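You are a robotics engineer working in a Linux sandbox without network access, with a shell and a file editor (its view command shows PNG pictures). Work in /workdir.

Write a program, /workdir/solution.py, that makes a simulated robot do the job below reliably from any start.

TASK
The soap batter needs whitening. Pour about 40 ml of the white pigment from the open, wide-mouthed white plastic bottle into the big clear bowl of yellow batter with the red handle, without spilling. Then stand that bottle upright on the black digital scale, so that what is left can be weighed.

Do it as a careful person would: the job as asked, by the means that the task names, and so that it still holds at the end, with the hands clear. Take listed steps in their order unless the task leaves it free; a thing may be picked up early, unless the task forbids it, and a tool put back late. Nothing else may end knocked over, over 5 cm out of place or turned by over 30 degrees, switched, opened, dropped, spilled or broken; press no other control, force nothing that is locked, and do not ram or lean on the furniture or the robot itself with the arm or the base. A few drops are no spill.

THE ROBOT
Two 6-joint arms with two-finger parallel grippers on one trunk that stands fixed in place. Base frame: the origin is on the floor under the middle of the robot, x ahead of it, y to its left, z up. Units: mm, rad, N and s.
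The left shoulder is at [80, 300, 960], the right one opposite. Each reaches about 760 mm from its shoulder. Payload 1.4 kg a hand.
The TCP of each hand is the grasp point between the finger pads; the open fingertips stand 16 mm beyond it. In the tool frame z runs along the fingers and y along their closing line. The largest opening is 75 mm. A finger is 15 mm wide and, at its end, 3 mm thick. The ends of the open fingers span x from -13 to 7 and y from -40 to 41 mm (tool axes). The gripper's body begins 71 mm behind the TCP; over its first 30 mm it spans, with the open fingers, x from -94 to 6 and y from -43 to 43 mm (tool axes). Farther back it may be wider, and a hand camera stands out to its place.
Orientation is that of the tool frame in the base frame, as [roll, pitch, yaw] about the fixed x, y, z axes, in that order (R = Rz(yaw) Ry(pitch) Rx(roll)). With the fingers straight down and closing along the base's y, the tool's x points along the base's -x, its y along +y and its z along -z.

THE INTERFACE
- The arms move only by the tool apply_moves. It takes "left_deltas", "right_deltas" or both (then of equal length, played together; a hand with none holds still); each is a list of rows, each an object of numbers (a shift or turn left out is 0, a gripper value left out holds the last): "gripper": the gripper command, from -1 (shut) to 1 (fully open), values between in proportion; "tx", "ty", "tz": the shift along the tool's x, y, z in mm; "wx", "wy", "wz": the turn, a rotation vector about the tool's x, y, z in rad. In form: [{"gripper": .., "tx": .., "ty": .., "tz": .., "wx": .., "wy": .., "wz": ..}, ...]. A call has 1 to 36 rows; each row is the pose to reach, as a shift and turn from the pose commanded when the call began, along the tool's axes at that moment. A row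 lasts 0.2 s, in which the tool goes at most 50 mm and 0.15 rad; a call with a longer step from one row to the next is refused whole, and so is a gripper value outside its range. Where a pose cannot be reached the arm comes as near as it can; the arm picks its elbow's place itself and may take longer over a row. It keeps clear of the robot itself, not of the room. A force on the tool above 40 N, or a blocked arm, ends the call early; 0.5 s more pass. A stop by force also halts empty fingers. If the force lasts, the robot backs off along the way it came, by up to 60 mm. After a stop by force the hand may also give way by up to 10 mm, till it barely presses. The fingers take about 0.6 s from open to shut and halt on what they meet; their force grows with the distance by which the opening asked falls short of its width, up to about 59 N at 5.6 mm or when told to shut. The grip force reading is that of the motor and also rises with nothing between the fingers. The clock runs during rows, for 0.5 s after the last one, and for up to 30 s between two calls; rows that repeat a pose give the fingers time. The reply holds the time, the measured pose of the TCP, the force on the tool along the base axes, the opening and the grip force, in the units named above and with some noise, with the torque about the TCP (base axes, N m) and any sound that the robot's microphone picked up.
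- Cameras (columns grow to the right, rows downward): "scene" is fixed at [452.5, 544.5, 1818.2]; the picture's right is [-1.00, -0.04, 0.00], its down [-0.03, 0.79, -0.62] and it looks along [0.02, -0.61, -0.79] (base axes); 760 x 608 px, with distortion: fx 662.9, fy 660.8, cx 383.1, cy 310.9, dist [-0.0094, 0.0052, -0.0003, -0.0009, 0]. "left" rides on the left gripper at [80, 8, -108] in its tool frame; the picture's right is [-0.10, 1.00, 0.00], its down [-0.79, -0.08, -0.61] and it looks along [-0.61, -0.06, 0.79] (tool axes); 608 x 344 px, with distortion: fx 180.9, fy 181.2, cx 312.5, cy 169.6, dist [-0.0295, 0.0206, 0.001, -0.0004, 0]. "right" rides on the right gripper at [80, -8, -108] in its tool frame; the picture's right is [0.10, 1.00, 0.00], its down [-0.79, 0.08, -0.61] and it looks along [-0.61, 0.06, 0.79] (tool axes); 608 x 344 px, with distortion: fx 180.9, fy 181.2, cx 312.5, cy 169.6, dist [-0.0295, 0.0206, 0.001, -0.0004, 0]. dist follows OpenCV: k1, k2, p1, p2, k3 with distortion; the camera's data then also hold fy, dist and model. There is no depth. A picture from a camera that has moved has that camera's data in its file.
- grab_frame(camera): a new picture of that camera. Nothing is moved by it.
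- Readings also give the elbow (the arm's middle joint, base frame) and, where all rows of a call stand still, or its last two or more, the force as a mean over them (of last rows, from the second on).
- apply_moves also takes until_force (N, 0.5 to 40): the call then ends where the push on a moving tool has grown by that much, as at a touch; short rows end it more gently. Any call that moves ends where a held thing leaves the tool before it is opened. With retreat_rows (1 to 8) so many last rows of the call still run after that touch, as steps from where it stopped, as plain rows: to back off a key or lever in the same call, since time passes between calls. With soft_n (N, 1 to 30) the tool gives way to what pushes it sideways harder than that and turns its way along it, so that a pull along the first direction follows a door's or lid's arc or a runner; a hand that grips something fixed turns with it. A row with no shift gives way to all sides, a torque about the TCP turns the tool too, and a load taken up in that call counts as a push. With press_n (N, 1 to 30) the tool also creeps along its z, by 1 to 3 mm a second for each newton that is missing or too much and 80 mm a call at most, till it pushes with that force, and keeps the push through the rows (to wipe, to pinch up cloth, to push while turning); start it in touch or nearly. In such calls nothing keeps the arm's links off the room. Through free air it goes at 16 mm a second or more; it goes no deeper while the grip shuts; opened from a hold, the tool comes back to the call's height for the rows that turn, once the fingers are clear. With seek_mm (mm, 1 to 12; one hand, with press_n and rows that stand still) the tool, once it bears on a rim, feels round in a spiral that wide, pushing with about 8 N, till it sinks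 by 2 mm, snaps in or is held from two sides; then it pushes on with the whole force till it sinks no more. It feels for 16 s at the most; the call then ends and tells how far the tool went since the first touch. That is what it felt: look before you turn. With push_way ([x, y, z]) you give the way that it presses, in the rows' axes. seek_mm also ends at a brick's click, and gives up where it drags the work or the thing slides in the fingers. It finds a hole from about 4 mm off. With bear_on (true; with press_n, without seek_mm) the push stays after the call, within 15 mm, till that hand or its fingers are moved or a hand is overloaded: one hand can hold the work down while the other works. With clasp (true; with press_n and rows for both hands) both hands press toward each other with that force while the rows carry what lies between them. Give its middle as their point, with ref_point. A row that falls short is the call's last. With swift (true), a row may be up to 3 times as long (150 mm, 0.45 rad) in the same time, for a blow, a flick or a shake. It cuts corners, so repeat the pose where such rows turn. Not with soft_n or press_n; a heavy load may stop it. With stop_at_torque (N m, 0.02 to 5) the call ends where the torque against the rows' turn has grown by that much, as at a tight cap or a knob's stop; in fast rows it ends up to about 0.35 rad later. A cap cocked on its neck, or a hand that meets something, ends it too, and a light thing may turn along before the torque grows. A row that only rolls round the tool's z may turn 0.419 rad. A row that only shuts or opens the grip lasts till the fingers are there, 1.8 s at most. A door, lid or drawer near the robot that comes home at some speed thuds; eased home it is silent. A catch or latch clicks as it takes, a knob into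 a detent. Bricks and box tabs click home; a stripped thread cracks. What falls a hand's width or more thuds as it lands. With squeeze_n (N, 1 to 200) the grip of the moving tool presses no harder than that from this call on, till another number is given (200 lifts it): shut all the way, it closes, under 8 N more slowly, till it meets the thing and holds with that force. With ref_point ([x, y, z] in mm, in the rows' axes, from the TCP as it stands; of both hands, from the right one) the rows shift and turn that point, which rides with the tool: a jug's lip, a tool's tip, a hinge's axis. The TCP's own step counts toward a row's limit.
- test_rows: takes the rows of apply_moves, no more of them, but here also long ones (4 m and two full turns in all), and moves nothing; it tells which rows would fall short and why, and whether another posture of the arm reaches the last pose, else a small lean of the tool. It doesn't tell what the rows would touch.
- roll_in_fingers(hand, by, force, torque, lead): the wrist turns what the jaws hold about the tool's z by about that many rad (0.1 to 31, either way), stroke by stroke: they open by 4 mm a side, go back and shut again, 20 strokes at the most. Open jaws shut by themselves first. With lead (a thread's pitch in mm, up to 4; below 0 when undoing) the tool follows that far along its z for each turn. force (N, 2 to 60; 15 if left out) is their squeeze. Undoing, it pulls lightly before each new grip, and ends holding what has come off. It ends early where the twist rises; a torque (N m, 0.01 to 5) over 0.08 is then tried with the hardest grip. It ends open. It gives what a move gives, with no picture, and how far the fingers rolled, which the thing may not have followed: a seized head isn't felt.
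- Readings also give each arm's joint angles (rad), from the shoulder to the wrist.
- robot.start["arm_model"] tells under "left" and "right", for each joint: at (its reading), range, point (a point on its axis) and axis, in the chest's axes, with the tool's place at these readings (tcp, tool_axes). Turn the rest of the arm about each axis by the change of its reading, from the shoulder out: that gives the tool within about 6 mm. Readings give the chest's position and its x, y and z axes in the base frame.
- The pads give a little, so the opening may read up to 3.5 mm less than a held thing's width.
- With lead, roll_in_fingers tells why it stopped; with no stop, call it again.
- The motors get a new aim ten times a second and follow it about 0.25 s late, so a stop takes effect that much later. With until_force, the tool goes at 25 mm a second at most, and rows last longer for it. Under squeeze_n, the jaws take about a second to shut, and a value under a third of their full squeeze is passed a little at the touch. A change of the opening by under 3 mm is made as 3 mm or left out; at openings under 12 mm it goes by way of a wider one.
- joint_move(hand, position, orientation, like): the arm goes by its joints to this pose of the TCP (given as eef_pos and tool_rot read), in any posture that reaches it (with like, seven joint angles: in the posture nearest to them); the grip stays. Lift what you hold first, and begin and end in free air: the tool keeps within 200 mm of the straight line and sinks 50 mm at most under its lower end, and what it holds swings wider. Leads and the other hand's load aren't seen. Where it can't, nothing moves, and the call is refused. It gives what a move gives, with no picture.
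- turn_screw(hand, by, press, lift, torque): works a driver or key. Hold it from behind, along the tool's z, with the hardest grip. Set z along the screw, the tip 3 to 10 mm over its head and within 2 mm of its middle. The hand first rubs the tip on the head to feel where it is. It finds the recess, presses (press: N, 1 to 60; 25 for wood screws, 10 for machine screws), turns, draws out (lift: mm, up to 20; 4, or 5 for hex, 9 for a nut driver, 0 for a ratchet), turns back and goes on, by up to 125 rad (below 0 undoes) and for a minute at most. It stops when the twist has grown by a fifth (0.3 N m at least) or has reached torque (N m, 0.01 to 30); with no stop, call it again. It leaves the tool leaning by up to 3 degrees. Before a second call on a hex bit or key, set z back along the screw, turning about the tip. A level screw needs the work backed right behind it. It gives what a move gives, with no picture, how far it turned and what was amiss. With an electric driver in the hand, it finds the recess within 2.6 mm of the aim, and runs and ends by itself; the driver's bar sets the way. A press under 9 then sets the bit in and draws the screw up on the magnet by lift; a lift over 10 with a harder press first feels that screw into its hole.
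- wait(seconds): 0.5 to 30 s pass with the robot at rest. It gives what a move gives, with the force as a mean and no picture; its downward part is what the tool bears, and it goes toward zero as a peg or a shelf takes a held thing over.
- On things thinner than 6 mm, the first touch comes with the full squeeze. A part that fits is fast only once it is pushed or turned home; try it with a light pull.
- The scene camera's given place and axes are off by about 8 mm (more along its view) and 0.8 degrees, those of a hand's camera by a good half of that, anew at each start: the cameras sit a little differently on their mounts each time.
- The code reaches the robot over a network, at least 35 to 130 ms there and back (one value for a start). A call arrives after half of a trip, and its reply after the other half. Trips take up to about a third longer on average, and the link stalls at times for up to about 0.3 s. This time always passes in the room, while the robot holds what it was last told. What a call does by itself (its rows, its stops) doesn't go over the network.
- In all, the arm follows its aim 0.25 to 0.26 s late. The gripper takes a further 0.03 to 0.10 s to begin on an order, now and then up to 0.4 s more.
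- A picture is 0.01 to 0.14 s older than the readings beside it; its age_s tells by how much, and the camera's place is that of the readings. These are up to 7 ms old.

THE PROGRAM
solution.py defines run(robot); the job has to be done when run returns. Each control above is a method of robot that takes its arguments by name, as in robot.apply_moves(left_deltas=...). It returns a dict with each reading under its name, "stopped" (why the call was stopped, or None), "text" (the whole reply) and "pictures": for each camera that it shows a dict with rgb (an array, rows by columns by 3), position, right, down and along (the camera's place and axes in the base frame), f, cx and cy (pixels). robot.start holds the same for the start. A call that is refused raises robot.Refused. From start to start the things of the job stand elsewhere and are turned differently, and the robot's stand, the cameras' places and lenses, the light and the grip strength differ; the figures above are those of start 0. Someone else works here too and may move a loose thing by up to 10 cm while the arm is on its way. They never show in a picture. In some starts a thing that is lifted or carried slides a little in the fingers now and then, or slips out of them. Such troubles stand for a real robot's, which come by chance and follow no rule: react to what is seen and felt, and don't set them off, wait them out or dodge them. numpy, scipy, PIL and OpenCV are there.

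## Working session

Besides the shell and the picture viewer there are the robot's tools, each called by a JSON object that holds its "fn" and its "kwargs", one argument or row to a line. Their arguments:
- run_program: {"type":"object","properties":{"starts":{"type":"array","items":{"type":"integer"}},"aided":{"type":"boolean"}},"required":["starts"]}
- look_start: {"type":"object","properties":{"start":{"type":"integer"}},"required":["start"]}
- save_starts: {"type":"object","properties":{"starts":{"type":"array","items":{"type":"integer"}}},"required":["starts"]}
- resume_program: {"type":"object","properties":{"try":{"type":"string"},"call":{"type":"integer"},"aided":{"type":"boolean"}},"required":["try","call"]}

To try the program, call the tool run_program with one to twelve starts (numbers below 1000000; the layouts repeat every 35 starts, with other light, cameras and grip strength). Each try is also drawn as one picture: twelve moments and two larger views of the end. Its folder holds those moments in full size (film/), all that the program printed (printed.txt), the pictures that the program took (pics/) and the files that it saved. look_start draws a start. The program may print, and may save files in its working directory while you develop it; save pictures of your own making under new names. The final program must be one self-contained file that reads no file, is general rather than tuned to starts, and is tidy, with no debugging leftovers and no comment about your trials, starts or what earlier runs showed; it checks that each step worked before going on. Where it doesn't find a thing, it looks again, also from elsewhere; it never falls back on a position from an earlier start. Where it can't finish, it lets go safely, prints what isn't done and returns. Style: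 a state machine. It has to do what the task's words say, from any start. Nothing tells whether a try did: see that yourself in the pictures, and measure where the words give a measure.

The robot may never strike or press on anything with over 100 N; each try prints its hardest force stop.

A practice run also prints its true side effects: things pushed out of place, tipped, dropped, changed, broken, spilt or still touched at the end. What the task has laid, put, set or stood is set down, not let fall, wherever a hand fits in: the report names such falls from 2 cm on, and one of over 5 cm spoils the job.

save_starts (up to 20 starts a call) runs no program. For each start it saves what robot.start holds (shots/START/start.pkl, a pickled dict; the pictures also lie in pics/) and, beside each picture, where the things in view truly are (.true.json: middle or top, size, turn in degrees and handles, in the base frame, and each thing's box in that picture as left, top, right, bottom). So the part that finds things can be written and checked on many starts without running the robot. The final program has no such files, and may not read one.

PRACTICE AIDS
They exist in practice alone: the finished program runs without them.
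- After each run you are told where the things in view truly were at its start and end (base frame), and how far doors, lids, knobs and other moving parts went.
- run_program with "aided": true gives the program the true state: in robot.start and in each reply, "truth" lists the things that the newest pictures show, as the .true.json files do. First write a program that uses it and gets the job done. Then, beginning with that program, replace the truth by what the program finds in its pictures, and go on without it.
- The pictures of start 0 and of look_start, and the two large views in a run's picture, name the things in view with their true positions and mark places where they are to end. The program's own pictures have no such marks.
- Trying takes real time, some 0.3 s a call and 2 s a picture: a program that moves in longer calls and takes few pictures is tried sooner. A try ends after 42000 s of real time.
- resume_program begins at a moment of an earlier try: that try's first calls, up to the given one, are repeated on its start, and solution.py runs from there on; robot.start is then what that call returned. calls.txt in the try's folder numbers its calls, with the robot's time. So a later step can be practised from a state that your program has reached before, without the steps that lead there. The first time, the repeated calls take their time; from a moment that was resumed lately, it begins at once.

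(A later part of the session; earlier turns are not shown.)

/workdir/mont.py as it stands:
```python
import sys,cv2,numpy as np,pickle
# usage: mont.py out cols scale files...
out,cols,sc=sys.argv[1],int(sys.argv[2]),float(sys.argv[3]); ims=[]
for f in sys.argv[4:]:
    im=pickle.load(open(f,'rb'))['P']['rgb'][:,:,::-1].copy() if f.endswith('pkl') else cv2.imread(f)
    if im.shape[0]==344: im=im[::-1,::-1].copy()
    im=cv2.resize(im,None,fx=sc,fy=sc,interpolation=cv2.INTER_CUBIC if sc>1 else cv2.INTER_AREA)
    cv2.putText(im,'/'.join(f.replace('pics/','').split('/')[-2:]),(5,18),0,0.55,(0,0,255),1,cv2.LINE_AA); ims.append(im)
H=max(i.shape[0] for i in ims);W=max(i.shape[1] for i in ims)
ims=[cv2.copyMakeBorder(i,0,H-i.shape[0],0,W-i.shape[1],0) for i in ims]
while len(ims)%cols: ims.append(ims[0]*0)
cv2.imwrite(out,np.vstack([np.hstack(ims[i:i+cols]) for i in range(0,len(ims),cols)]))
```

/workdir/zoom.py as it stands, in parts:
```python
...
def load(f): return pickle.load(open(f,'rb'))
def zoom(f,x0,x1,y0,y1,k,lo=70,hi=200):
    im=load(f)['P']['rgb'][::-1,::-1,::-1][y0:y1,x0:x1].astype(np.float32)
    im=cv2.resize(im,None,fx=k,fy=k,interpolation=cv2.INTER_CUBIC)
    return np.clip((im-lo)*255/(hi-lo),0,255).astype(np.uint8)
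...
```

View /workdir/pics/a.png

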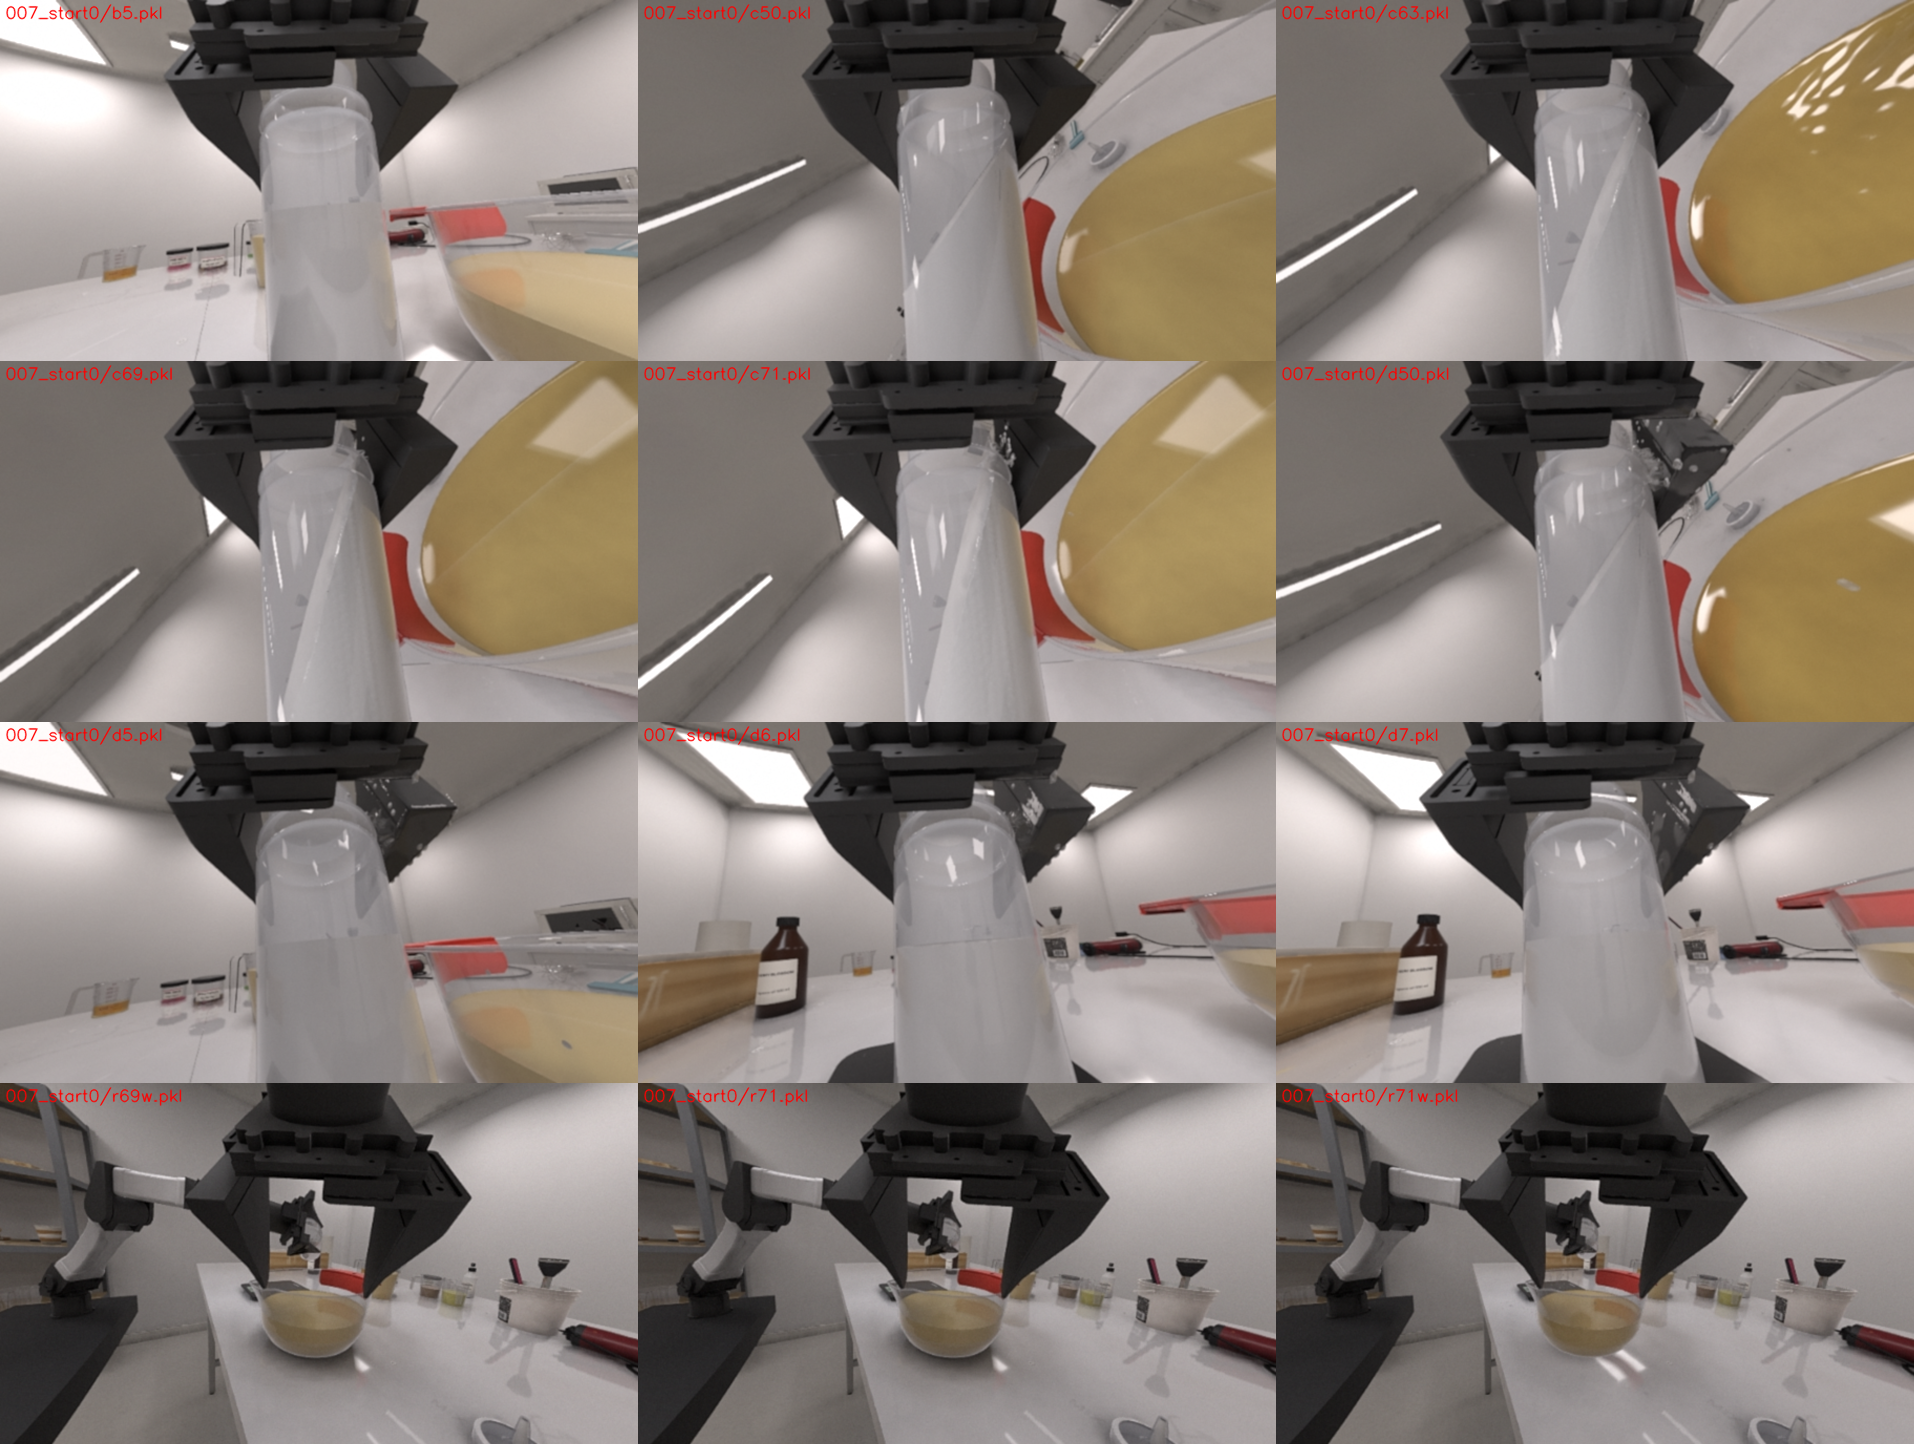

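```bash
cd /workdir; cut -c1-260 runs/005_start0/printed.txt; cat runs/005_start0/calls.txt | cut -c1-200; echo; cut -c1-240 runs/006_start0/printed.txt; echo; cut -c1-240 runs/007_start0/printed.txt; cat dev/e5.py
```

```text
far t=12.1 p=[ 436.   127.3 1064.7] dp=[-0.3  0.6  1.7] dR=[-0.3  0.1  0.3] dq=[ 1.5  2.4  5.2 -8.  -0.6 -6.2] op=74.9 ff=0.1 
weigh empty [  -4.  1063.2    1.2 1064.2] -1.38 [0.0, 0.02, 0.01] [1.9, -1.8, 1.3]
weigh empty [  -8.7 1062.6   14.7 1067.1] 3.04 [-0.05, -0.04, 0.02] [2.4, 0.3, 0.5]
weigh empty [  -3.3 1063.1    9.9 1065.2] 3.3 [-0.01, -0.05, -0.02] [-1.1, 0.5, -0.2]
mid t=28.1 p=[ 522.8   87.1 1001.7] dp=[-4.4  2.3 -1.3] dR=[0.3 0.4 0.1] dq=[ -0.4  13.9 -15.4  -7.   -2.2   1.1] op=74.9 ff=0.0 
at t=31.9 p=[ 619.9   41.7 1008. ] dp=[-0.8 -0.   5. ] dR=[-0.2 -0.7  0. ] dq=[-1.3 11.8 -8.7  9.5 -2.3  1.5] op=74.9 ff=0.1 
shut t=34.0 p=[ 620.1   41.9 1008.3] dp=[-0.6  0.2  5.3] dR=[-0.1 -0.6  0. ] dq=[-0.8 10.6 -4.   4.  -1.8  1.7] op=64.4 ff=31.7 
lift t=36.6 p=[ 618.1   43.5 1066. ] dp=[0.1 0.5 3. ] dR=[-0.3 -0.8 -0.1] dq=[  1.2 -15.1 -34.8 -47.8   2.    2.5] op=61.6 ff=33.8 
weigh full [ -67.4 1066.4  -44.1 1070.5] -55.74 [-0.05, -0.07, -0.03] [1.3, 0.1, -2.3]
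weigh full [ -68.5 1063.6  -49.5 1067.1] -58.97 [-0.02, -0.06, 0.02] [0.0, 0.6, -3.1]
weigh full [ -68.5 1063.5  -56.  1066.6] -62.29 [-0.07, -0.14, -0.02] [-6.2, 3.4, -7.5]
STOP time_s: 53.1
left_eef_pos: [619.9, 41.2, 1180.4]
left_tool_rot: [3.117, 1.478, 2.685]
left_wrist_force: [-1.4, 1.2, -1.8]
left_moment: [-0.03, -0.11, -0.05]
left_opening: 32.4
left_finger_force: 0.1
left_joint angles: [0.433, 0.447, 0.0, 1.171, 0.045, 1.573, -0.002]
left_elbow: [182.1, 244.1, 1197.9]
right_eef_pos: [399.6, -360.2, 1089.9]
right_tool_rot: [-3.14, 0.764, -2.243]
right_wrist_force: [0.5, -0.2, 0.5]
right_moment: [0.0, 0.01, 0.01]
right_opening: 74.9
right_finger_force: 0.1
right_joint angles: [-0.412, 0.154, 0.0, 1.288, 1.456, 0.838, -1.215]
right_elbow: [115.0, -323.8, 1221.1]
left joints allow a turn about the tool's z of: [1.92, -1.92]
chest position: [-0.0, 0.1, 959.9]
chest axes: [[1.0, 0.0, 0.0], [0.0, 1.0, 0.0], [0.0, 0.0, 1.0]]
stopped in row 5 (left hand): the held thing left the tool; the commanded pose is now the measured one
1 1.8 s apply_moves
2 3.6 s apply_moves
3 7.7 s apply_moves
4 12.1 s apply_moves
5 14.5 s apply_moves
6 16.9 s apply_moves
7 19.2 s apply_moves
8 21.6 s apply_moves
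9 24.0 s apply_moves
10 26.3 s apply_moves
11 28.1 s apply_moves
12 31.9 s apply_moves
13 34.0 s apply_moves
14 36.6 s apply_moves
15 36.7 s grab_frame
16 39.1 s apply_moves
17 41.4 s apply_moves
18 43.8 s apply_moves
19 46.2 s apply_moves
20 48.5 s apply_moves
21 50.9 s apply_moves
22 53.1 s apply_moves

mid t=8.0 p=[ 523.3   86.5 1001.8] dp=[-3.9  1.7 -1.2] dR=[-0.2  0.6  0.2] dq=[  0.5  11.5 -12.1  -7.8  -0.   -8.4] op=74.9 ff=0.0 
shut 40 3 t=13.9 p=[ 619.5   41.2 1007.7] dp=[-1.2 -0.5  4.7] dR=[-0.4 -0.5  0.1] dq=[-1.6 11.3 -7.6  6.8 -1.1 -4.4] op=64.4 ff=32.8 
lift t=15.3 p=[ 621.    40.6 1030.5] dp=[ 0.3 -1.1  2.5] dR=[-0.5 -0.6  0.2] dq=[ -2.  -20.8 -26.4 -52.5  -3.3  -5.3] op=64.4 ff=33.3 
{'name': 'titanium dioxide bottle', 'centre': [619.0, 42.0, 996.0], 'size': [69.0, 69.0, 150.0], 'yaw': 89.0, 'tilt': 0, 'foot_top_z': [921.0, 1071.0]}
{'name': 'titanium dioxide bottle', 'centre': [619.0, 42.0, 996.0], 'size': [69.0, 69.0, 150.0], 'yaw': 89.0, 'tilt': 0, 'foot_top_z': [921.0, 1072.0]}
shut 25 3 t=35.4 p=[ 619.8   41.5 1007.6] dp=[-0.9 -0.2  4.6] dR=[-0.3 -0.5  0. ] dq=[-1.1 10.2 -5.4  4.8 -1.1 -2.1] op=65.2 ff=21.9 
lift t=37.0 p=[ 620.7   40.8 1028.2] dp=[-0.  -0.9  0.2] dR=[-0.3 -0.4 -0. ] dq=[ -1.4 -22.  -30.4 -51.3  -0.4  -1.8] op=65.2 ff=22.9 
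{'name': 'titanium dioxide bottle', 'centre': [618.0, 42.0, 993.0], 'size': [69.0, 69.0, 150.0], 'yaw': 88.0, 'tilt': 0, 'foot_top_z': [918.0, 1068.0]}
{'name': 'titanium dioxide bottle', 'centre': [618.0, 42.0, 993.0], 'size': [69.0, 69.0, 150.0], 'yaw': 88.0, 'tilt': 0, 'foot_top_z': [918.0, 1069.0]}
shut 200 3 t=56.6 p=[ 620.8   41.3 1008. ] dp=[ 0.1 -0.4  5. ] dR=[-0.4 -0.5 -0.1] dq=[ 0.   6.7  0.8  3.   2.  -1.6] op=63.0 ff=58.4 
lift t=58.0 p=[ 621.3   41.4 1027.3] dp=[ 0.6 -0.3 -0.7] dR=[-0.3 -0.2 -0.1] dq=[  0.7 -25.2 -26.6 -54.9   2.5  -1.4] op=63.0 ff=58.9 
{'name': 'titanium dioxide bottle', 'centre': [618.0, 42.0, 992.0], 'size': [69.0, 69.0, 150.0], 'yaw': 88.0, 'tilt': 1, 'foot_top_z': [917.0, 1068.0]}
{'name': 'titanium dioxide bottle', 'centre': [619.0, 42.0, 993.0], 'size': [69.0, 69.0, 150.0], 'yaw': 88.0, 'tilt': 0, 'foot_top_z': [918.0, 1069.0]}
shut 40 15 t=78.0 p=[ 630.7   36.3 1008.4] dp=[-0.9 -0.4  5.4] dR=[-0.2 -0.4  0. ] dq=[-1.6  9.8 -1.3 -0.  -1.7 -1.5] op=62.6 ff=32.2 
lift t=79.4 p=[ 631.8   36.5 1029.5] dp=[ 0.2 -0.2  1.5] dR=[-0.3 -0.7  0. ] dq=[ -0.5 -18.9 -34.5 -46.9  -1.2   0.2] op=62.6 ff=32.0 
{'name': 'titanium dioxide bottle', 'centre': [619.0, 42.0, 994.0], 'size': [69.0, 69.0, 150.0], 'yaw': 88.0, 'tilt': 0, 'foot_top_z': [919.0, 1069.0]}
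{'name': 'titanium dioxide bottle', 'centre': [619.0, 42.0, 995.0], 'size': [69.0, 69.0, 150.0], 'yaw': 88.0, 'tilt': 0, 'foot_top_z': [920.0, 1070.0]}
shut 200 15 t=98.8 p=[ 632.    36.4 1008.5] dp=[ 0.4 -0.3  5.5] dR=[-0.1 -0.4  0. ] dq=[-0.5  3.8 10.6 -7.8 -1.2  0.2] op=61.2 ff=57.9 
lift t=100.2 p=[ 632.5   35.2 1030.4] dp=[ 0.9 -1.5  2.4] dR=[-0.2 -0.7 -0.1] dq=[ -1.9 -23.7 -23.9 -51.6  -0.8   1.3] op=61.2 ff=57.3 
{'name': 'titanium dioxide bottle', 'centre': [620.0, 41.0, 995.0], 'size': [69.0, 69.0, 150.0], 'yaw': 88.0, 'tilt': 0, 'foot_top_z': [920.0, 1070.0]}
{'name': 'titanium dioxide bottle', 'centre': [620.0, 41.0, 995.0], 'size': [69.0, 69.0, 150.0], 'yaw': 88.0, 'tilt': 0, 'foot_top_z': [920.0, 1071.0]}
shut 15 15 t=120.2 p=[ 632.4   35.1 1008.5] dp=[ 0.8 -1.6  5.5] dR=[-0.2 -0.7 -0.1] dq=[-2.6  3.   7.1  2.5 -2.5  1.4] op=64.4 ff=8.8 
lift t=121.8 p=[ 632.2   35.3 1026.6] dp=[ 0.6 -1.4 -1.4] dR=[-0.2 -0.6 -0.1] dq=[ -2.  -24.5 -35.4 -42.4  -0.9   1.3] op=64.4 ff=9.1 
{'name': 'titanium dioxide bottle', 'centre': [619.0, 41.0, 991.0], 'size': [69.0, 69.0, 150.0], 'yaw': 87.0, 'tilt': 0, 'foot_top_z': [916.0, 1066.0]}
{'name': 'titanium dioxide bottle', 'centre': [619.0, 41.0, 992.0], 'size': [69.0, 69.0, 150.0], 'yaw': 87.0, 'tilt': 0, 'foot_top_z': [917.0, 1067.0]}

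far t=12.1 p=[ 444.4  123.2 1065.6] dp=[-1.   0.7  2.6] dR=[-0.2 -0.   0.1] dq=[ 1.   6.1  4.1 -8.7  0.3 -3.4] op=74.9 ff=0.1  in=[  2.  -0. 212.] tilt=0
mid t=13.9 p=[ 532.6   83.3 1002.6] dp=[-3.7  2.6 -0.4] dR=[0.1 0.6 0.3] dq=[  0.9  12.5  -8.7 -14.2  -3.5  -4.4] op=74.9 ff=0.1  in=[-16.  -1.  97.] tilt=0
at t=17.7 p=[ 628.9   38.9 1007.4] dp=[-0.9  1.3  4.4] dR=[-0.3 -0.4  0.2] dq=[ 1.5 12.5 -9.5  5.6 -0.3 -3.1] op=74.9 ff=0.1  in=[34. -1.  3.] tilt=0
shut t=19.6 p=[ 628.9   38.3 1007.6] dp=[-0.9  0.7  4.6] dR=[-0.2 -0.4  0. ] dq=[ 0.6 11.5 -7.1  4.1  0.3 -0.6] op=61.6 ff=58.5  in=[35.  1.  2.] tilt=0
lift t=22.2 p=[ 627.6   38.7 1066.8] dp=[ 0.5 -0.1  3.8] dR=[-0.3 -0.8  0.1] dq=[ -0.3 -18.6 -27.  -52.4  -1.8  -0.5] op=61.2 ff=55.9  in=[38.  0.  2.] tilt=2
weigh full [ -68.1 1066.6  -55.6 1070.8] -61.85 [-0.02, -0.07, 0.01] [1.4, 0.4, -2.6]  in=[38.  1.  2.] tilt=2
weigh full [ -64.3 1064.6  -56.6 1065. ] -60.47 [-0.03, -0.1, -0.03] [1.4, 0.3, -3.4]  in=[38. -1.  2.] tilt=2
weigh full [ -65.4 1063.9  -46.2 1068.3] -55.79 [-0.04, -0.11, 0.03] [-0.2, 0.5, -2.6]  in=[38. -1.  2.] tilt=2
high t=38.0 p=[ 630.2   37.3 1136.9] dp=[ 3.1 -1.5 -6.1] dR=[0.2 0.2 0.1] dq=[ -0.9 -41.  -18.4 -73.9  -2.6   1.1] op=61.2 ff=55.3  in=[40. -0.  1.] tilt=14
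50 t=42.6 p=[ 577.3  -85.7 1129.4] dp=[-0.7  1.1  7.4] dR=[-1.2 -0.7 -0.1] dq=[  1.7  -7.9 -34.5 -42.5  20.  -30.3] op=61.2 ff=55.5  in=[ 35. -10.   0.] tilt=50
weigh 50 [ -59.6 1127.4  -44.7 1126.5] -52.17 [-0.18, -0.04, -0.06] [-3.9, 4.4, -7.1]  in=[ 35. -11.  -0.] tilt=50
weigh 50 [ -55.9 1127.9  -42.1 1128.7] -48.98 [-0.12, 0.04, -0.02] [2.8, -1.2, -1.8]  in=[ 34. -11.  -1.] tilt=50
weigh 50 [ -51.7 1124.3  -50.9 1127.1] -51.28 [-0.21, -0.04, -0.03] [-5.0, 4.4, -6.6]  in=[ 37. -11.  -2.] tilt=50
58 t=59.8 p=[ 579.7  -88.2 1111.8] dp=[ 0.9 -2.4 -7.9] dR=[ 0.   0.5 -0.2] dq=[ -0.5 -35.3 -26.  -51.9  18.1 -32.6] op=60.8 ff=53.7  in=[ 36. -11.  -2.] tilt=58
61 t=64.9 p=[ 579.5  -88.  1116.6] dp=[ 0.6 -2.4 -6. ] dR=[ 0.1  0.2 -0.2] dq=[ -1.5 -33.8 -24.9 -49.7  15.  -29.3] op=60.8 ff=53.8  in=[ 35. -12.  -2.] tilt=61
63 t=69.8 p=[ 580.3  -87.7 1118.1] dp=[ 1.4 -2.1 -6.5] dR=[-0.2  0.6 -0.3] dq=[  1.2 -36.6 -15.5 -62.2  21.1 -38.3] op=60.8 ff=53.5  in=[ 36. -13.  -2.] tilt=62
65 t=74.7 p=[ 580.3  -87.1 1122.3] dp=[ 1.4 -1.5 -4.2] dR=[-0.2  0.4 -0.2] dq=[  1.3 -35.  -12.8 -61.9  18.  -36.6] op=60.8 ff=54.4  in=[ 34. -14.  -2.] tilt=65
67 t=79.6 p=[ 581.2  -87.4 1123.7] dp=[ 2.4 -1.8 -4.8] dR=[-0.   0.3 -0.2] dq=[  2.3 -38.7  -9.8 -60.4  18.6 -32.5] op=60.8 ff=54.5  in=[ 35. -13.  -2.] tilt=67
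69 t=84.7 p=[ 580.5  -88.1 1127.2] dp=[ 1.8 -2.3 -3.2] dR=[-0.3  0.1 -0.2] dq=[  0.6 -37.3 -10.2 -55.1  15.8 -34.9] op=60.8 ff=54.0  in=[ 34. -14.  -3.] tilt=69
71 t=89.6 p=[ 580.6  -88.9 1127.5] dp=[ 2.  -3.  -4.9] dR=[-0.   0.5 -0.5] dq=[  1.2 -40.4  -3.9 -67.4  20.2 -36.5] op=60.8 ff=54.2  in=[ 33. -14.  -2.] tilt=71
50 t=95.5 p=[ 577.   -87.2 1128.5] dp=[-1.  -0.4  6.5] dR=[-0.5 -1.3 -0. ] dq=[ -3.2  -9.9 -42.2 -27.6   9.2 -14.6] op=60.8 ff=53.9  in=[ 35. -11.  -3.] tilt=51
weigh 50 [ -61.7 1130.1  -37.7 1127.2] -49.71 [-0.17, -0.04, 0.0] [4.4, -4.3, -0.3]  in=[ 43. -12. -12.] tilt=50
weigh 50 [ -53.6 1124.6  -37.1 1127. ] -45.31 [-0.23, -0.03, -0.06] [2.3, -2.0, -1.8]  in=[ 44. -11. -12.] tilt=50
weigh 50 [ -50.8 1122.4  -36.  1122.7] -43.39 [-0.23, -0.08, -0.01] [-1.1, 1.1, -5.4]  in=[ 44. -11. -12.] tilt=50
high t=114.4 p=[ 630.    36.2 1138.4] dp=[ 2.9 -2.6 -4.6] dR=[ 0.5 -0.3 -0.1] dq=[ -3.3 -39.6 -20.1 -67.2  -2.8   9.6] op=60.5 ff=49.8  in=[51. -4. -9.] tilt=4
lift t=117.6 p=[ 628.1   36.8 1078.6] dp=[ 1.  -2.  15.6] dR=[-1.  -2.4 -0.2] dq=[ -2.4  -7.1 -23.5 -36.4  -0.3   1.4] op=60.5 ff=50.4  in=[ 48.  -4. -10.] tilt=7
weigh less [ -49.7 1070.5  -35.8 1074.2] -42.71 [-0.09, -0.15, -0.01] [2.0, -2.0, -0.5]  in=[49. -2. -9.] tilt=7
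weigh less [ -63.8 1069.7  -44.  1071.3] -53.9 [-0.04, -0.16, 0.02] [-1.1, 0.6, -2.6]  in=[ 49.  -3. -10.] tilt=8
weigh less [ -64.2 1067.8  -40.4 1070.4] -52.3 [-0.06, -0.17, -0.02] [1.0, -0.6, -2.7]  in=[48. -3. -9.] tilt=7
over t=134.7 p=[ 621.7  176.9 1045.7] dp=[ 3.7 -3.1 -3.3] dR=[ 0.1 -0.1 -0.3] dq=[ -4.3 -40.5  -9.5 -58.8  -0.6   2.3] op=60.5 ff=50.1  in=[ 48.  -4. -10.] tilt=9
down t=136.9 p=[ 623.1  177.1 1035.9] dp=[ 5.1 -2.9 11.9] dR=[-0.4 -2.4 -0.2] dq=[ -3.7 -21.   -8.4 -39.2  -1.9   1.6] op=60.5 ff=50.2  in=[ 48.  -4. -10.] tilt=7
unload t=137.7 p=[ 623.   177.  1035.4] dp=[ 5.  -3.  11.4] dR=[-0.3 -2.3 -0.3] dq=[ -3.5 -15.2  -4.  -21.3   0.    3.2] op=60.5 ff=49.7  in=[ 47.  -4. -10.] tilt=7
unload t=138.6 p=[ 623.   177.7 1034.8] dp=[ 5.  -2.3 10.8] dR=[-0.5 -2.6 -0.3] dq=[-1.7 -7.5 -9.1  7.   2.   2.3] op=60.5 ff=49.9  in=[ 46.  -5. -11.] tilt=6
unload t=139.4 p=[ 622.9  177.4 1034.6] dp=[ 4.9 -2.6 10.6] dR=[-0.5 -2.4 -0.2] dq=[-2.2 -2.  -2.2 21.8  1.7  1.3] op=60.5 ff=50.4  in=[ 46.  -4. -11.] tilt=6
unload t=140.1 p=[ 622.6  176.4 1034.2] dp=[ 4.6 -3.6 10.2] dR=[-0.5 -2.3 -0.1] dq=[-5.3  2.8  3.3 35.5 -3.5 -2.1] op=60.5 ff=50.1  in=[ 46.  -3. -11.] tilt=6
open t=142.1 p=[ 620.6  177.  1031.2] dp=[ 2.6 -3.   7.2] dR=[-0.4 -1.5 -0.2] dq=[-3.8  3.4  1.8 22.3  0.8 -1.2] op=74.9 ff=0.1  in=[43. -0. -9.] tilt=6
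def run(robot):
    try: run2(robot)
    except SystemExit: pass
def run2(robot):
    b=Bot(robot); h='left'
    B=np.array(b.truth['titanium dioxide bottle']['centre'])
    def azof(P): return np.arctan2(P[1]-300,P[0]-60)
    az=azof(B); d=np.array([np.cos(az),np.sin(az),0])
    p,R=b.pose(h); b.go(h,p+[0,0,110],R)
    Rg=tool(az,np.radians(25))
    G=np.array([B[0],B[1],1003.])
    b.go(h,G-200*d+[0,0,60],Rg)
    b.go(h,G-100*d,Rg); b.show(h,'mid')
    for sq,dep in ((40,3),(25,3),(200,3),(40,15),(200,15),(15,15)):
        b.go(h,G+dep*d,Rg,v=10)
        b.go(h,G+dep*d,Rg,grip=-1,hold=5,squeeze_n=sq); b.show(h,f'shut {sq} {dep}')
        b.load[h]=3.4; b.com[h]=Rg.T@np.array([0,0,-55.])
        b.go(h,G+dep*d+[0,0,25],Rg,v=10); b.show(h,'lift'); b.pic(h); print(b.truth['titanium dioxide bottle'])
        b.take(robot.wait(seconds=10)); b.pic(h); print(b.truth['titanium dioxide bottle'])
        b.go(h,G+dep*d,Rg,v=5)
        for l in (2.2,1.1,0): b.load[h]=l; b.goq(h,b.goal[h])
        b.goq(h,b.goal[h],grip=1,hold=4)
```

View /workdir/runs/005_start0/film.png

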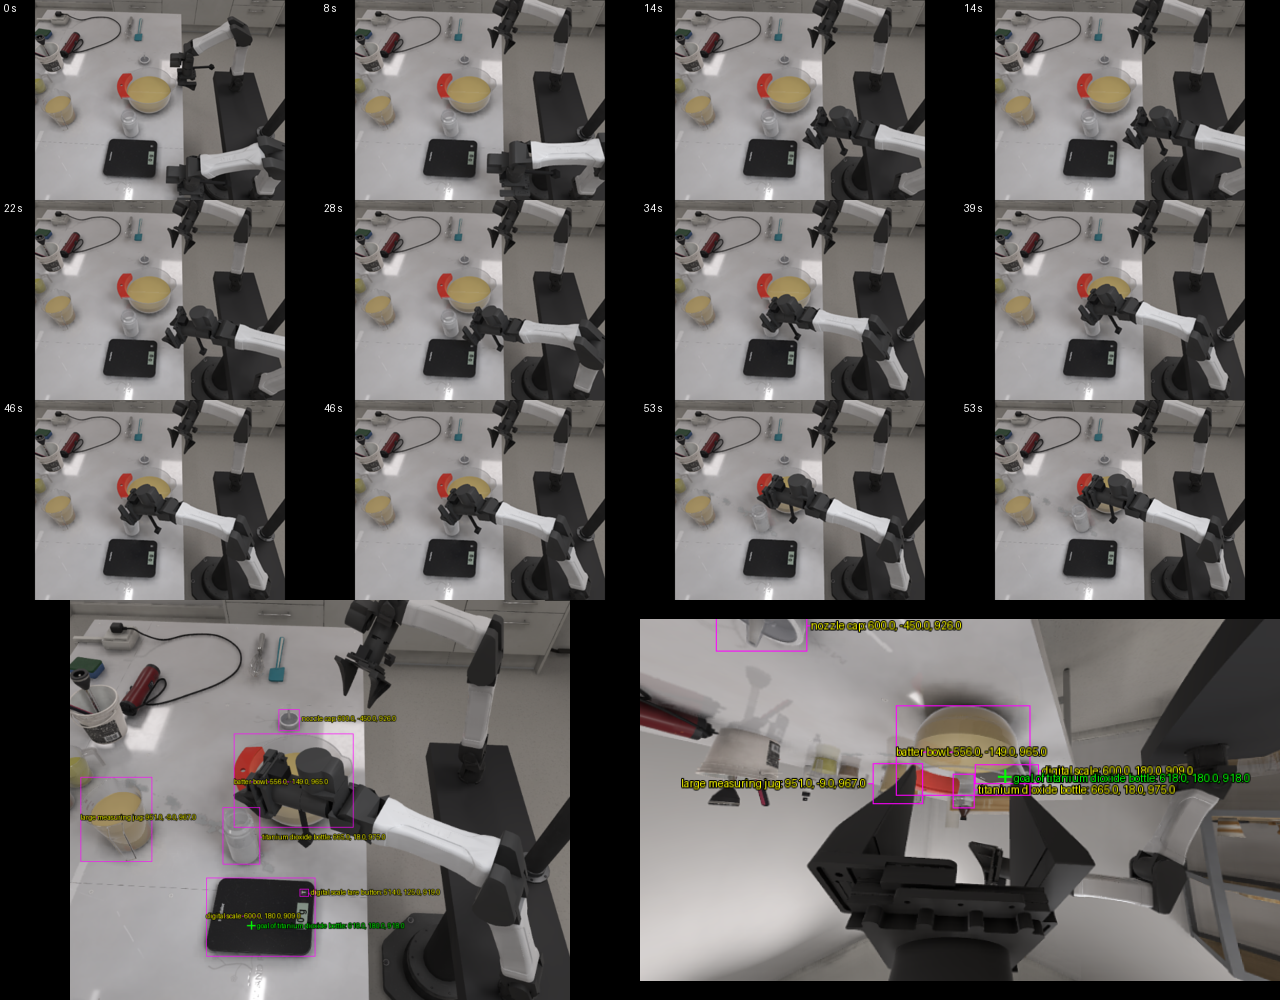

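```bash
cd /workdir; cat zoom.py; cat t2.py; python3 - <<'E'
import pickle,numpy as np
s=pickle.load(open('shots/0/start.pkl','rb'))
for h in ('left','right'):
    for k,v in s['arm_model'][h].items(): print(h,k,np.round(v,3).tolist())
print(s.keys())
print({k:(v if k!='rgb' else 0) for k,v in s['pictures']['left'].items()})
E
python3 mont.py pics/a.png 2 1.6 runs/008_start0/{g0,g1,g2,k0}.pkl
```

```text
import pickle,cv2,numpy as np
def load(f): return pickle.load(open(f,'rb'))
def zoom(f,x0,x1,y0,y1,k,lo=70,hi=200):
    im=load(f)['P']['rgb'][::-1,::-1,::-1][y0:y1,x0:x1].astype(np.float32)
    im=cv2.resize(im,None,fx=k,fy=k,interpolation=cv2.INTER_CUBIC)
    return np.clip((im-lo)*255/(hi-lo),0,255).astype(np.uint8)
if __name__=='__main__':
    cv2.imwrite('pics/m.png',np.hstack([zoom('runs/008_start0/k0.pkl',230,380,40,340,4),zoom('runs/003_start0/b2.pkl',230,380,40,340,4),zoom('runs/005_start0/b5.pkl',230,380,40,340,4)]))
exec(open('dev/base.py').read())
s=pickle.load(open('shots/0/start.pkl','rb'))
a=Arm(s['arm_model']['right'],np.array([0,0,960.]))
def pose(lip,psi,phi,th,al=np.radians(20),u=60,dep=5):
    R0=tool(psi-phi,al); d=np.array([np.cos(psi-phi),np.sin(psi-phi),0]); m=np.array([np.cos(psi),np.sin(psi),0])
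    Rt=rv(np.cross(UP,m)*th)
    return lip-Rt@(u*UP-dep*d+26*m),Rt@R0
for z in (1080,1110):
 for phi in (0,30,45,55,65,90):
  out=[]
  for psi in range(-30,121,15):
    best=None;q=np.array([0,0.5,1.2,0.3,1.57,0])
    for r in range(480,800,10):
        q2,e=a.ik(*pose(np.array([60+r,-300,z]),np.radians(psi),np.radians(phi),np.radians(70)),q)
        if e<1 and q2[2]>0.4: best=r;q=q2
    out.append(best)
  print(z,phi,out)
import glob
for i in range(20):
    t={x['name']:x for x in json.load(open(f'shots/{i}/pics/000_scene.true.json'))['things']}
    B=np.array(t['titanium dioxide bottle']['centre'][:2]);w=t['batter bowl'];y=np.radians(w['yaw']);C=np.array(w['centre'][:2])+13*np.array([np.cos(y),np.sin(y)]);S=np.array(t['digital scale pan']['top'][:2])
    print(i,[[int(np.linalg.norm(P-[60,s])) for P in (B,C,S)] for s in (300,-300)],int(np.linalg.norm(B-C)))
left at [-0.004, 0.137, 0.0, 2.063, 0.936, 1.578, -0.004]
left range [[-2.583, 3.019], [-1.536, 2.059], [0.0, 0.0], [0.035, 3.054], [-1.536, 1.536], [0.035, 3.107], [-2.059, 2.059]]
left point [[60.0, 300.0, -40.9], [80.0, 300.1, 0.0], [80.0, 300.1, 0.0], [116.1, 300.2, 261.5], [349.5, 301.1, 165.8], [389.4, 301.3, 92.0], [350.1, 301.4, 56.5]]
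left axis [[0.0, 0.0, -1.0], [-0.004, 1.0, 0.0], [0.0, 0.0, 0.0], [-0.004, 1.0, 0.0], [-0.004, 1.0, 0.0], [1.0, 0.004, 0.006], [-0.006, -0.007, 1.0]]Traceback (most recent call last):
  File "<stdin>", line 4, in <module>
    return _wrapfunc(a, 'round', decimals=decimals, out=out)
    return _wrapit(obj, method, *args, **kwds)
    result = getattr(arr, method)(*args, **kwds)
numpy._core._exceptions._UFuncOutputCastingError: Cannot cast ufunc 'multiply' output from dtype('float64') to dtype('bool') with casting rule 'same_kind'
```

View /workdir/pics/a.png

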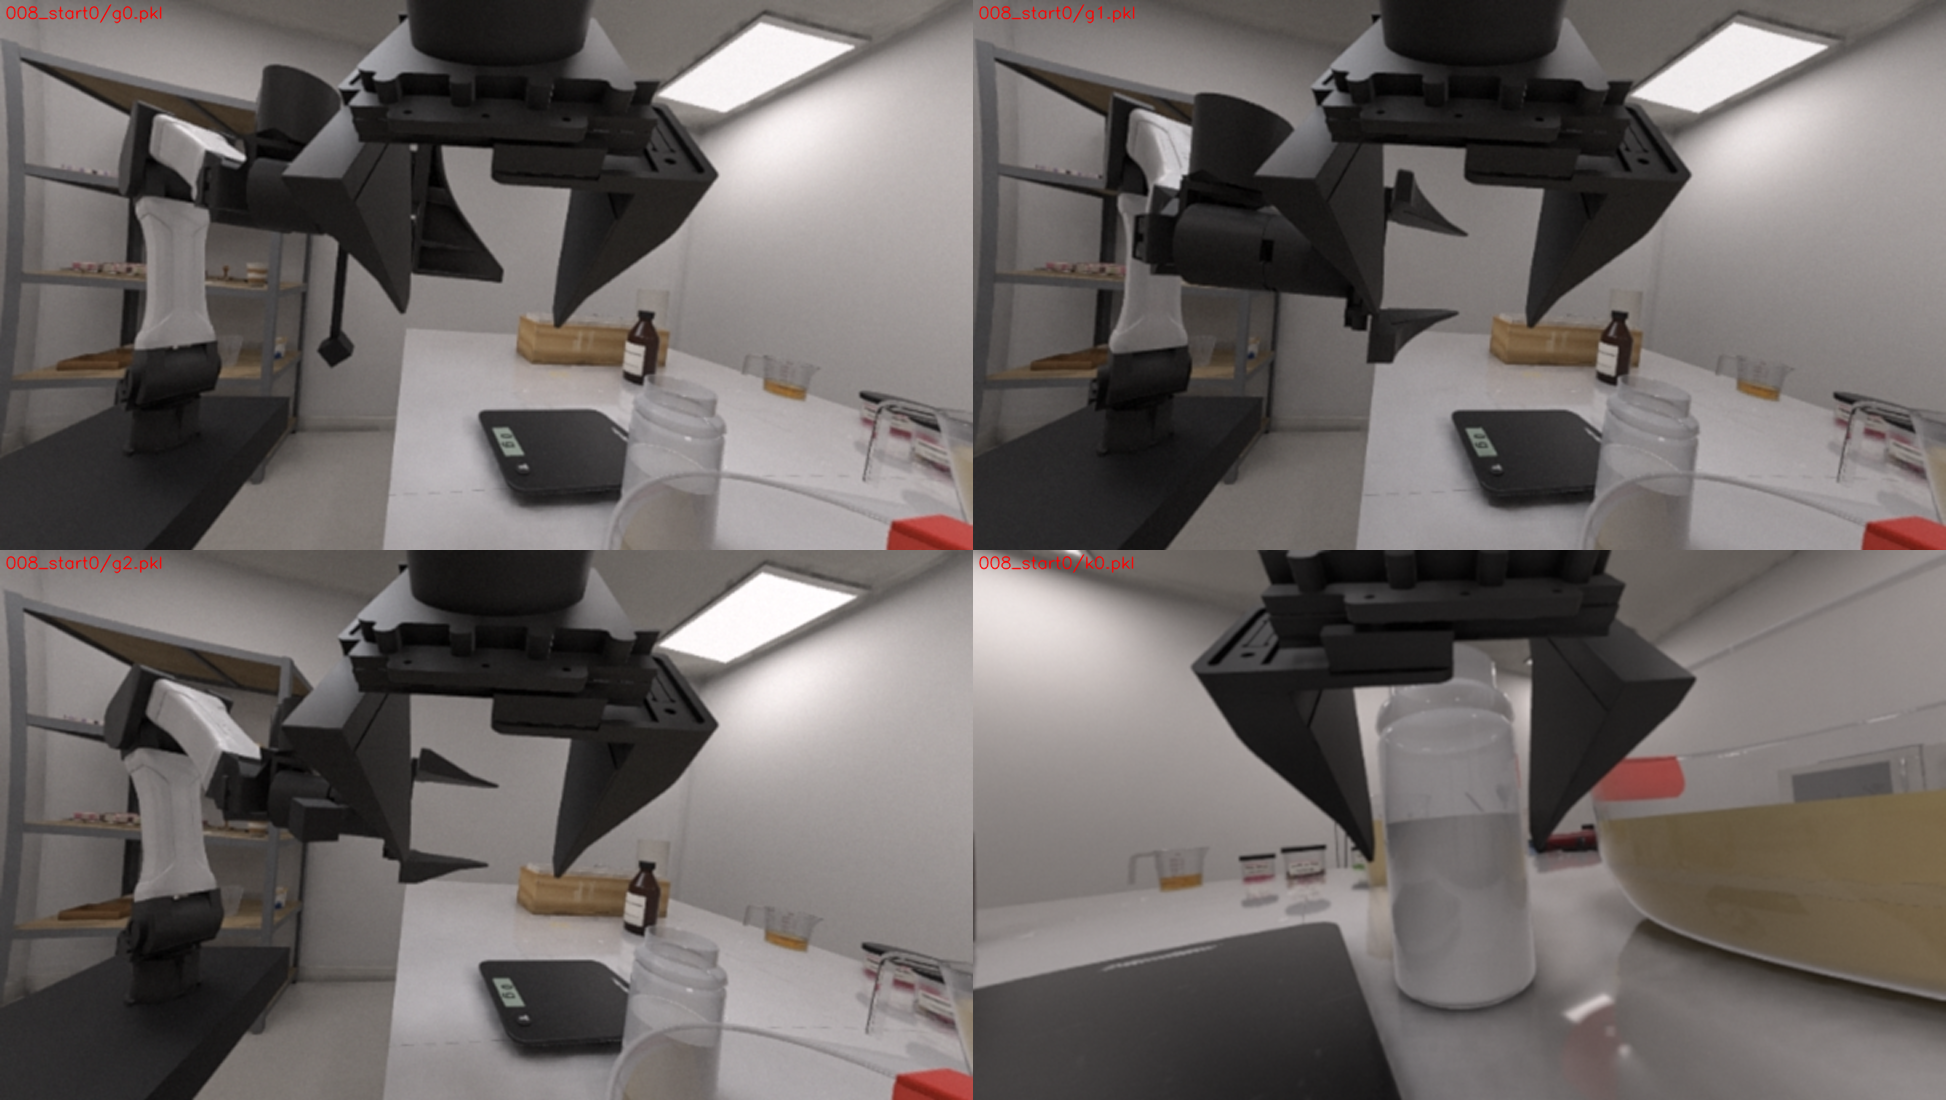

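```bash
cd /workdir; python3 - <<'E'
from zoom import *
import json
a=zoom('runs/008_start0/g0.pkl',370,470,220,344,7,40,220)
b=zoom('runs/008_start0/k0.pkl',240,365,50,300,4,40,220)
ims=[a,b]
for i in (1,15,8):
    t=[x for x in json.load(open(f'shots/{i}/pics/000_scene.true.json'))['things'] if 'bottle' in x['name']][0]['box']
    im=pickle.load(open(f'shots/{i}/start.pkl','rb'))['pictures']['scene']['rgb'][t[1]-5:t[3]+5,t[0]-3:t[2]+3,::-1]
    ims.append(np.clip((cv2.resize(im,None,fx=6,fy=6,interpolation=cv2.INTER_CUBIC)-70.)*255/150,0,255).astype(np.uint8))
H=max(i.shape[0] for i in ims)
cv2.imwrite('pics/m.png',np.hstack([cv2.copyMakeBorder(i,0,H-i.shape[0],0,0,0) for i in ims[:4]]))
E
```

```text
(no output)
```

View /workdir/pics/m.png

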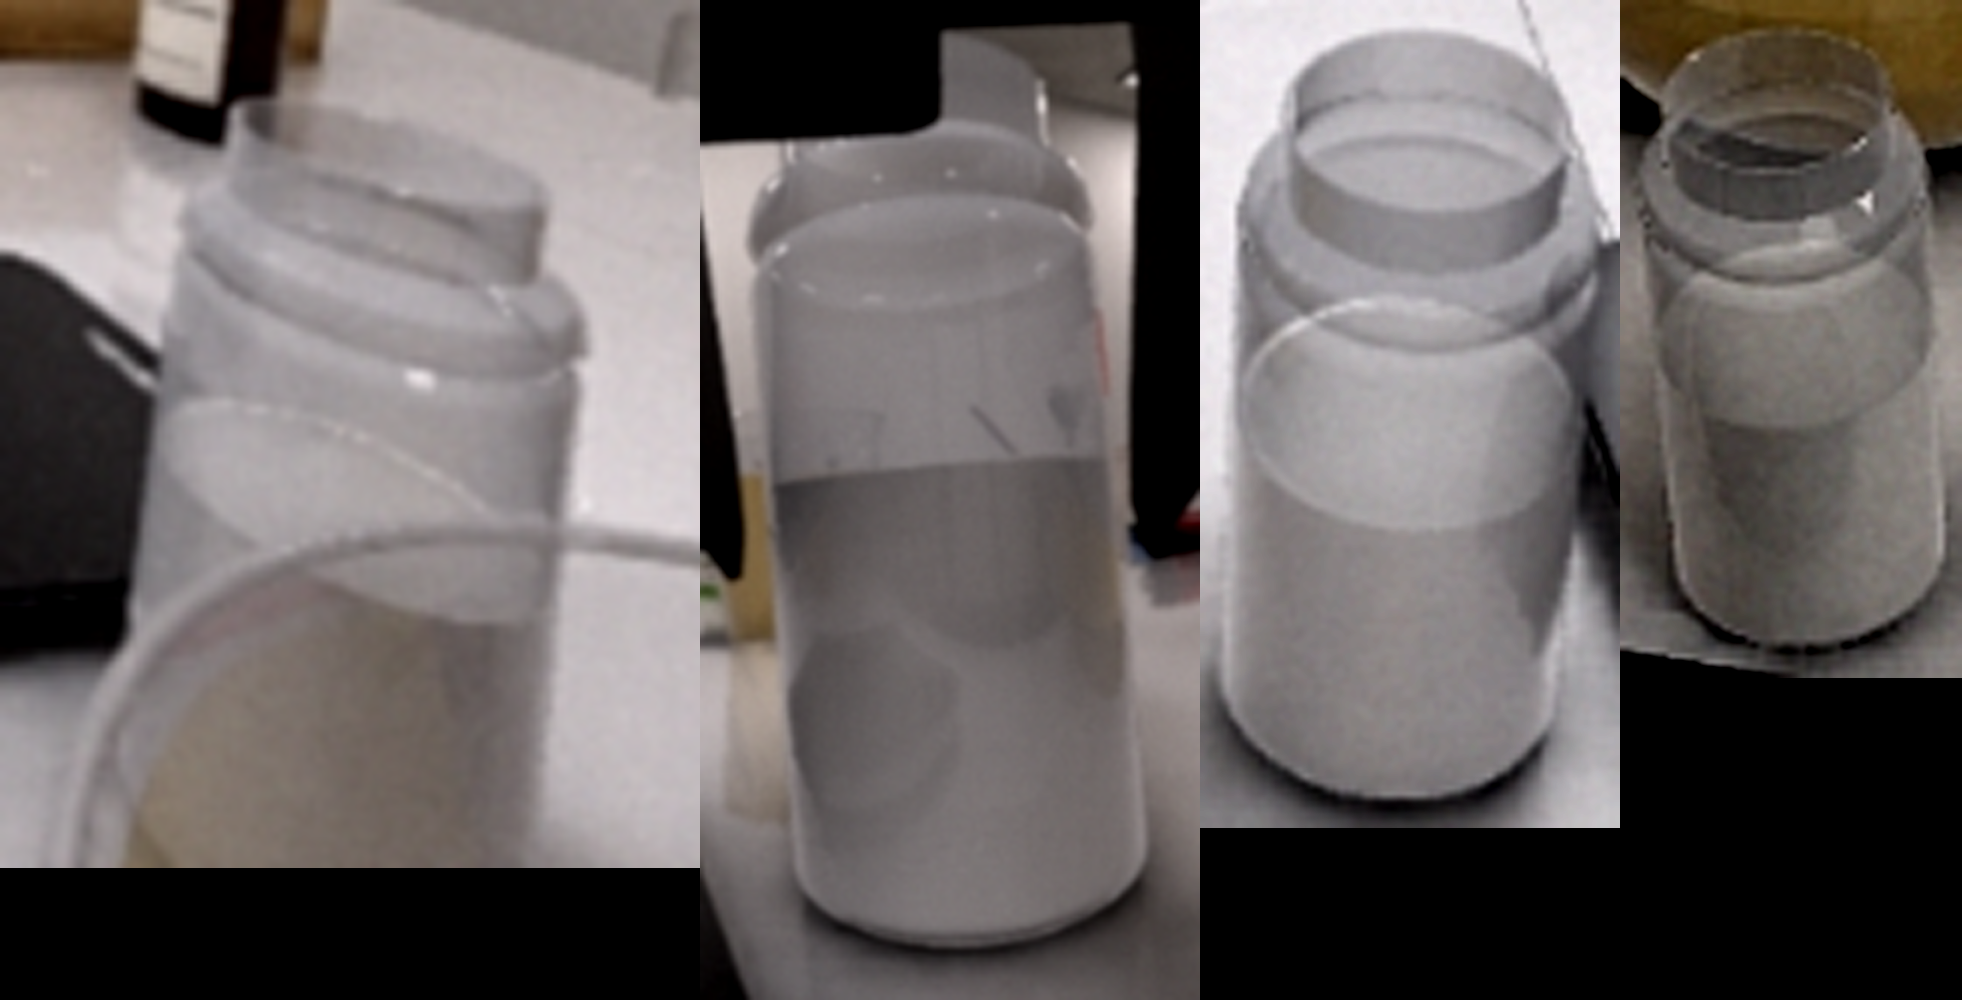

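```bash
cd /workdir; python3 - <<'E'
import pickle,cv2,numpy as np,json
ims=[]
for i in (1,15,8,4,2,16):
    t=[x for x in json.load(open(f'shots/{i}/pics/000_scene.true.json'))['things'] if 'bowl' in x['name']][0]['box']
    cx,cy=(t[0]+t[2])//2,(t[1]+t[3])//2
    im=cv2.copyMakeBorder(pickle.load(open(f'shots/{i}/start.pkl','rb'))['pictures']['scene']['rgb'],200,200,200,200,0)[cy+85:cy+315,cx+75:cx+325,::-1]
    ims.append(cv2.resize(im,None,fx=2.6,fy=2.6,interpolation=cv2.INTER_CUBIC))
cv2.imwrite('pics/m.png',np.vstack([np.hstack(ims[:3]),np.hstack(ims[3:])]))
E
```

```text
(no output)
```

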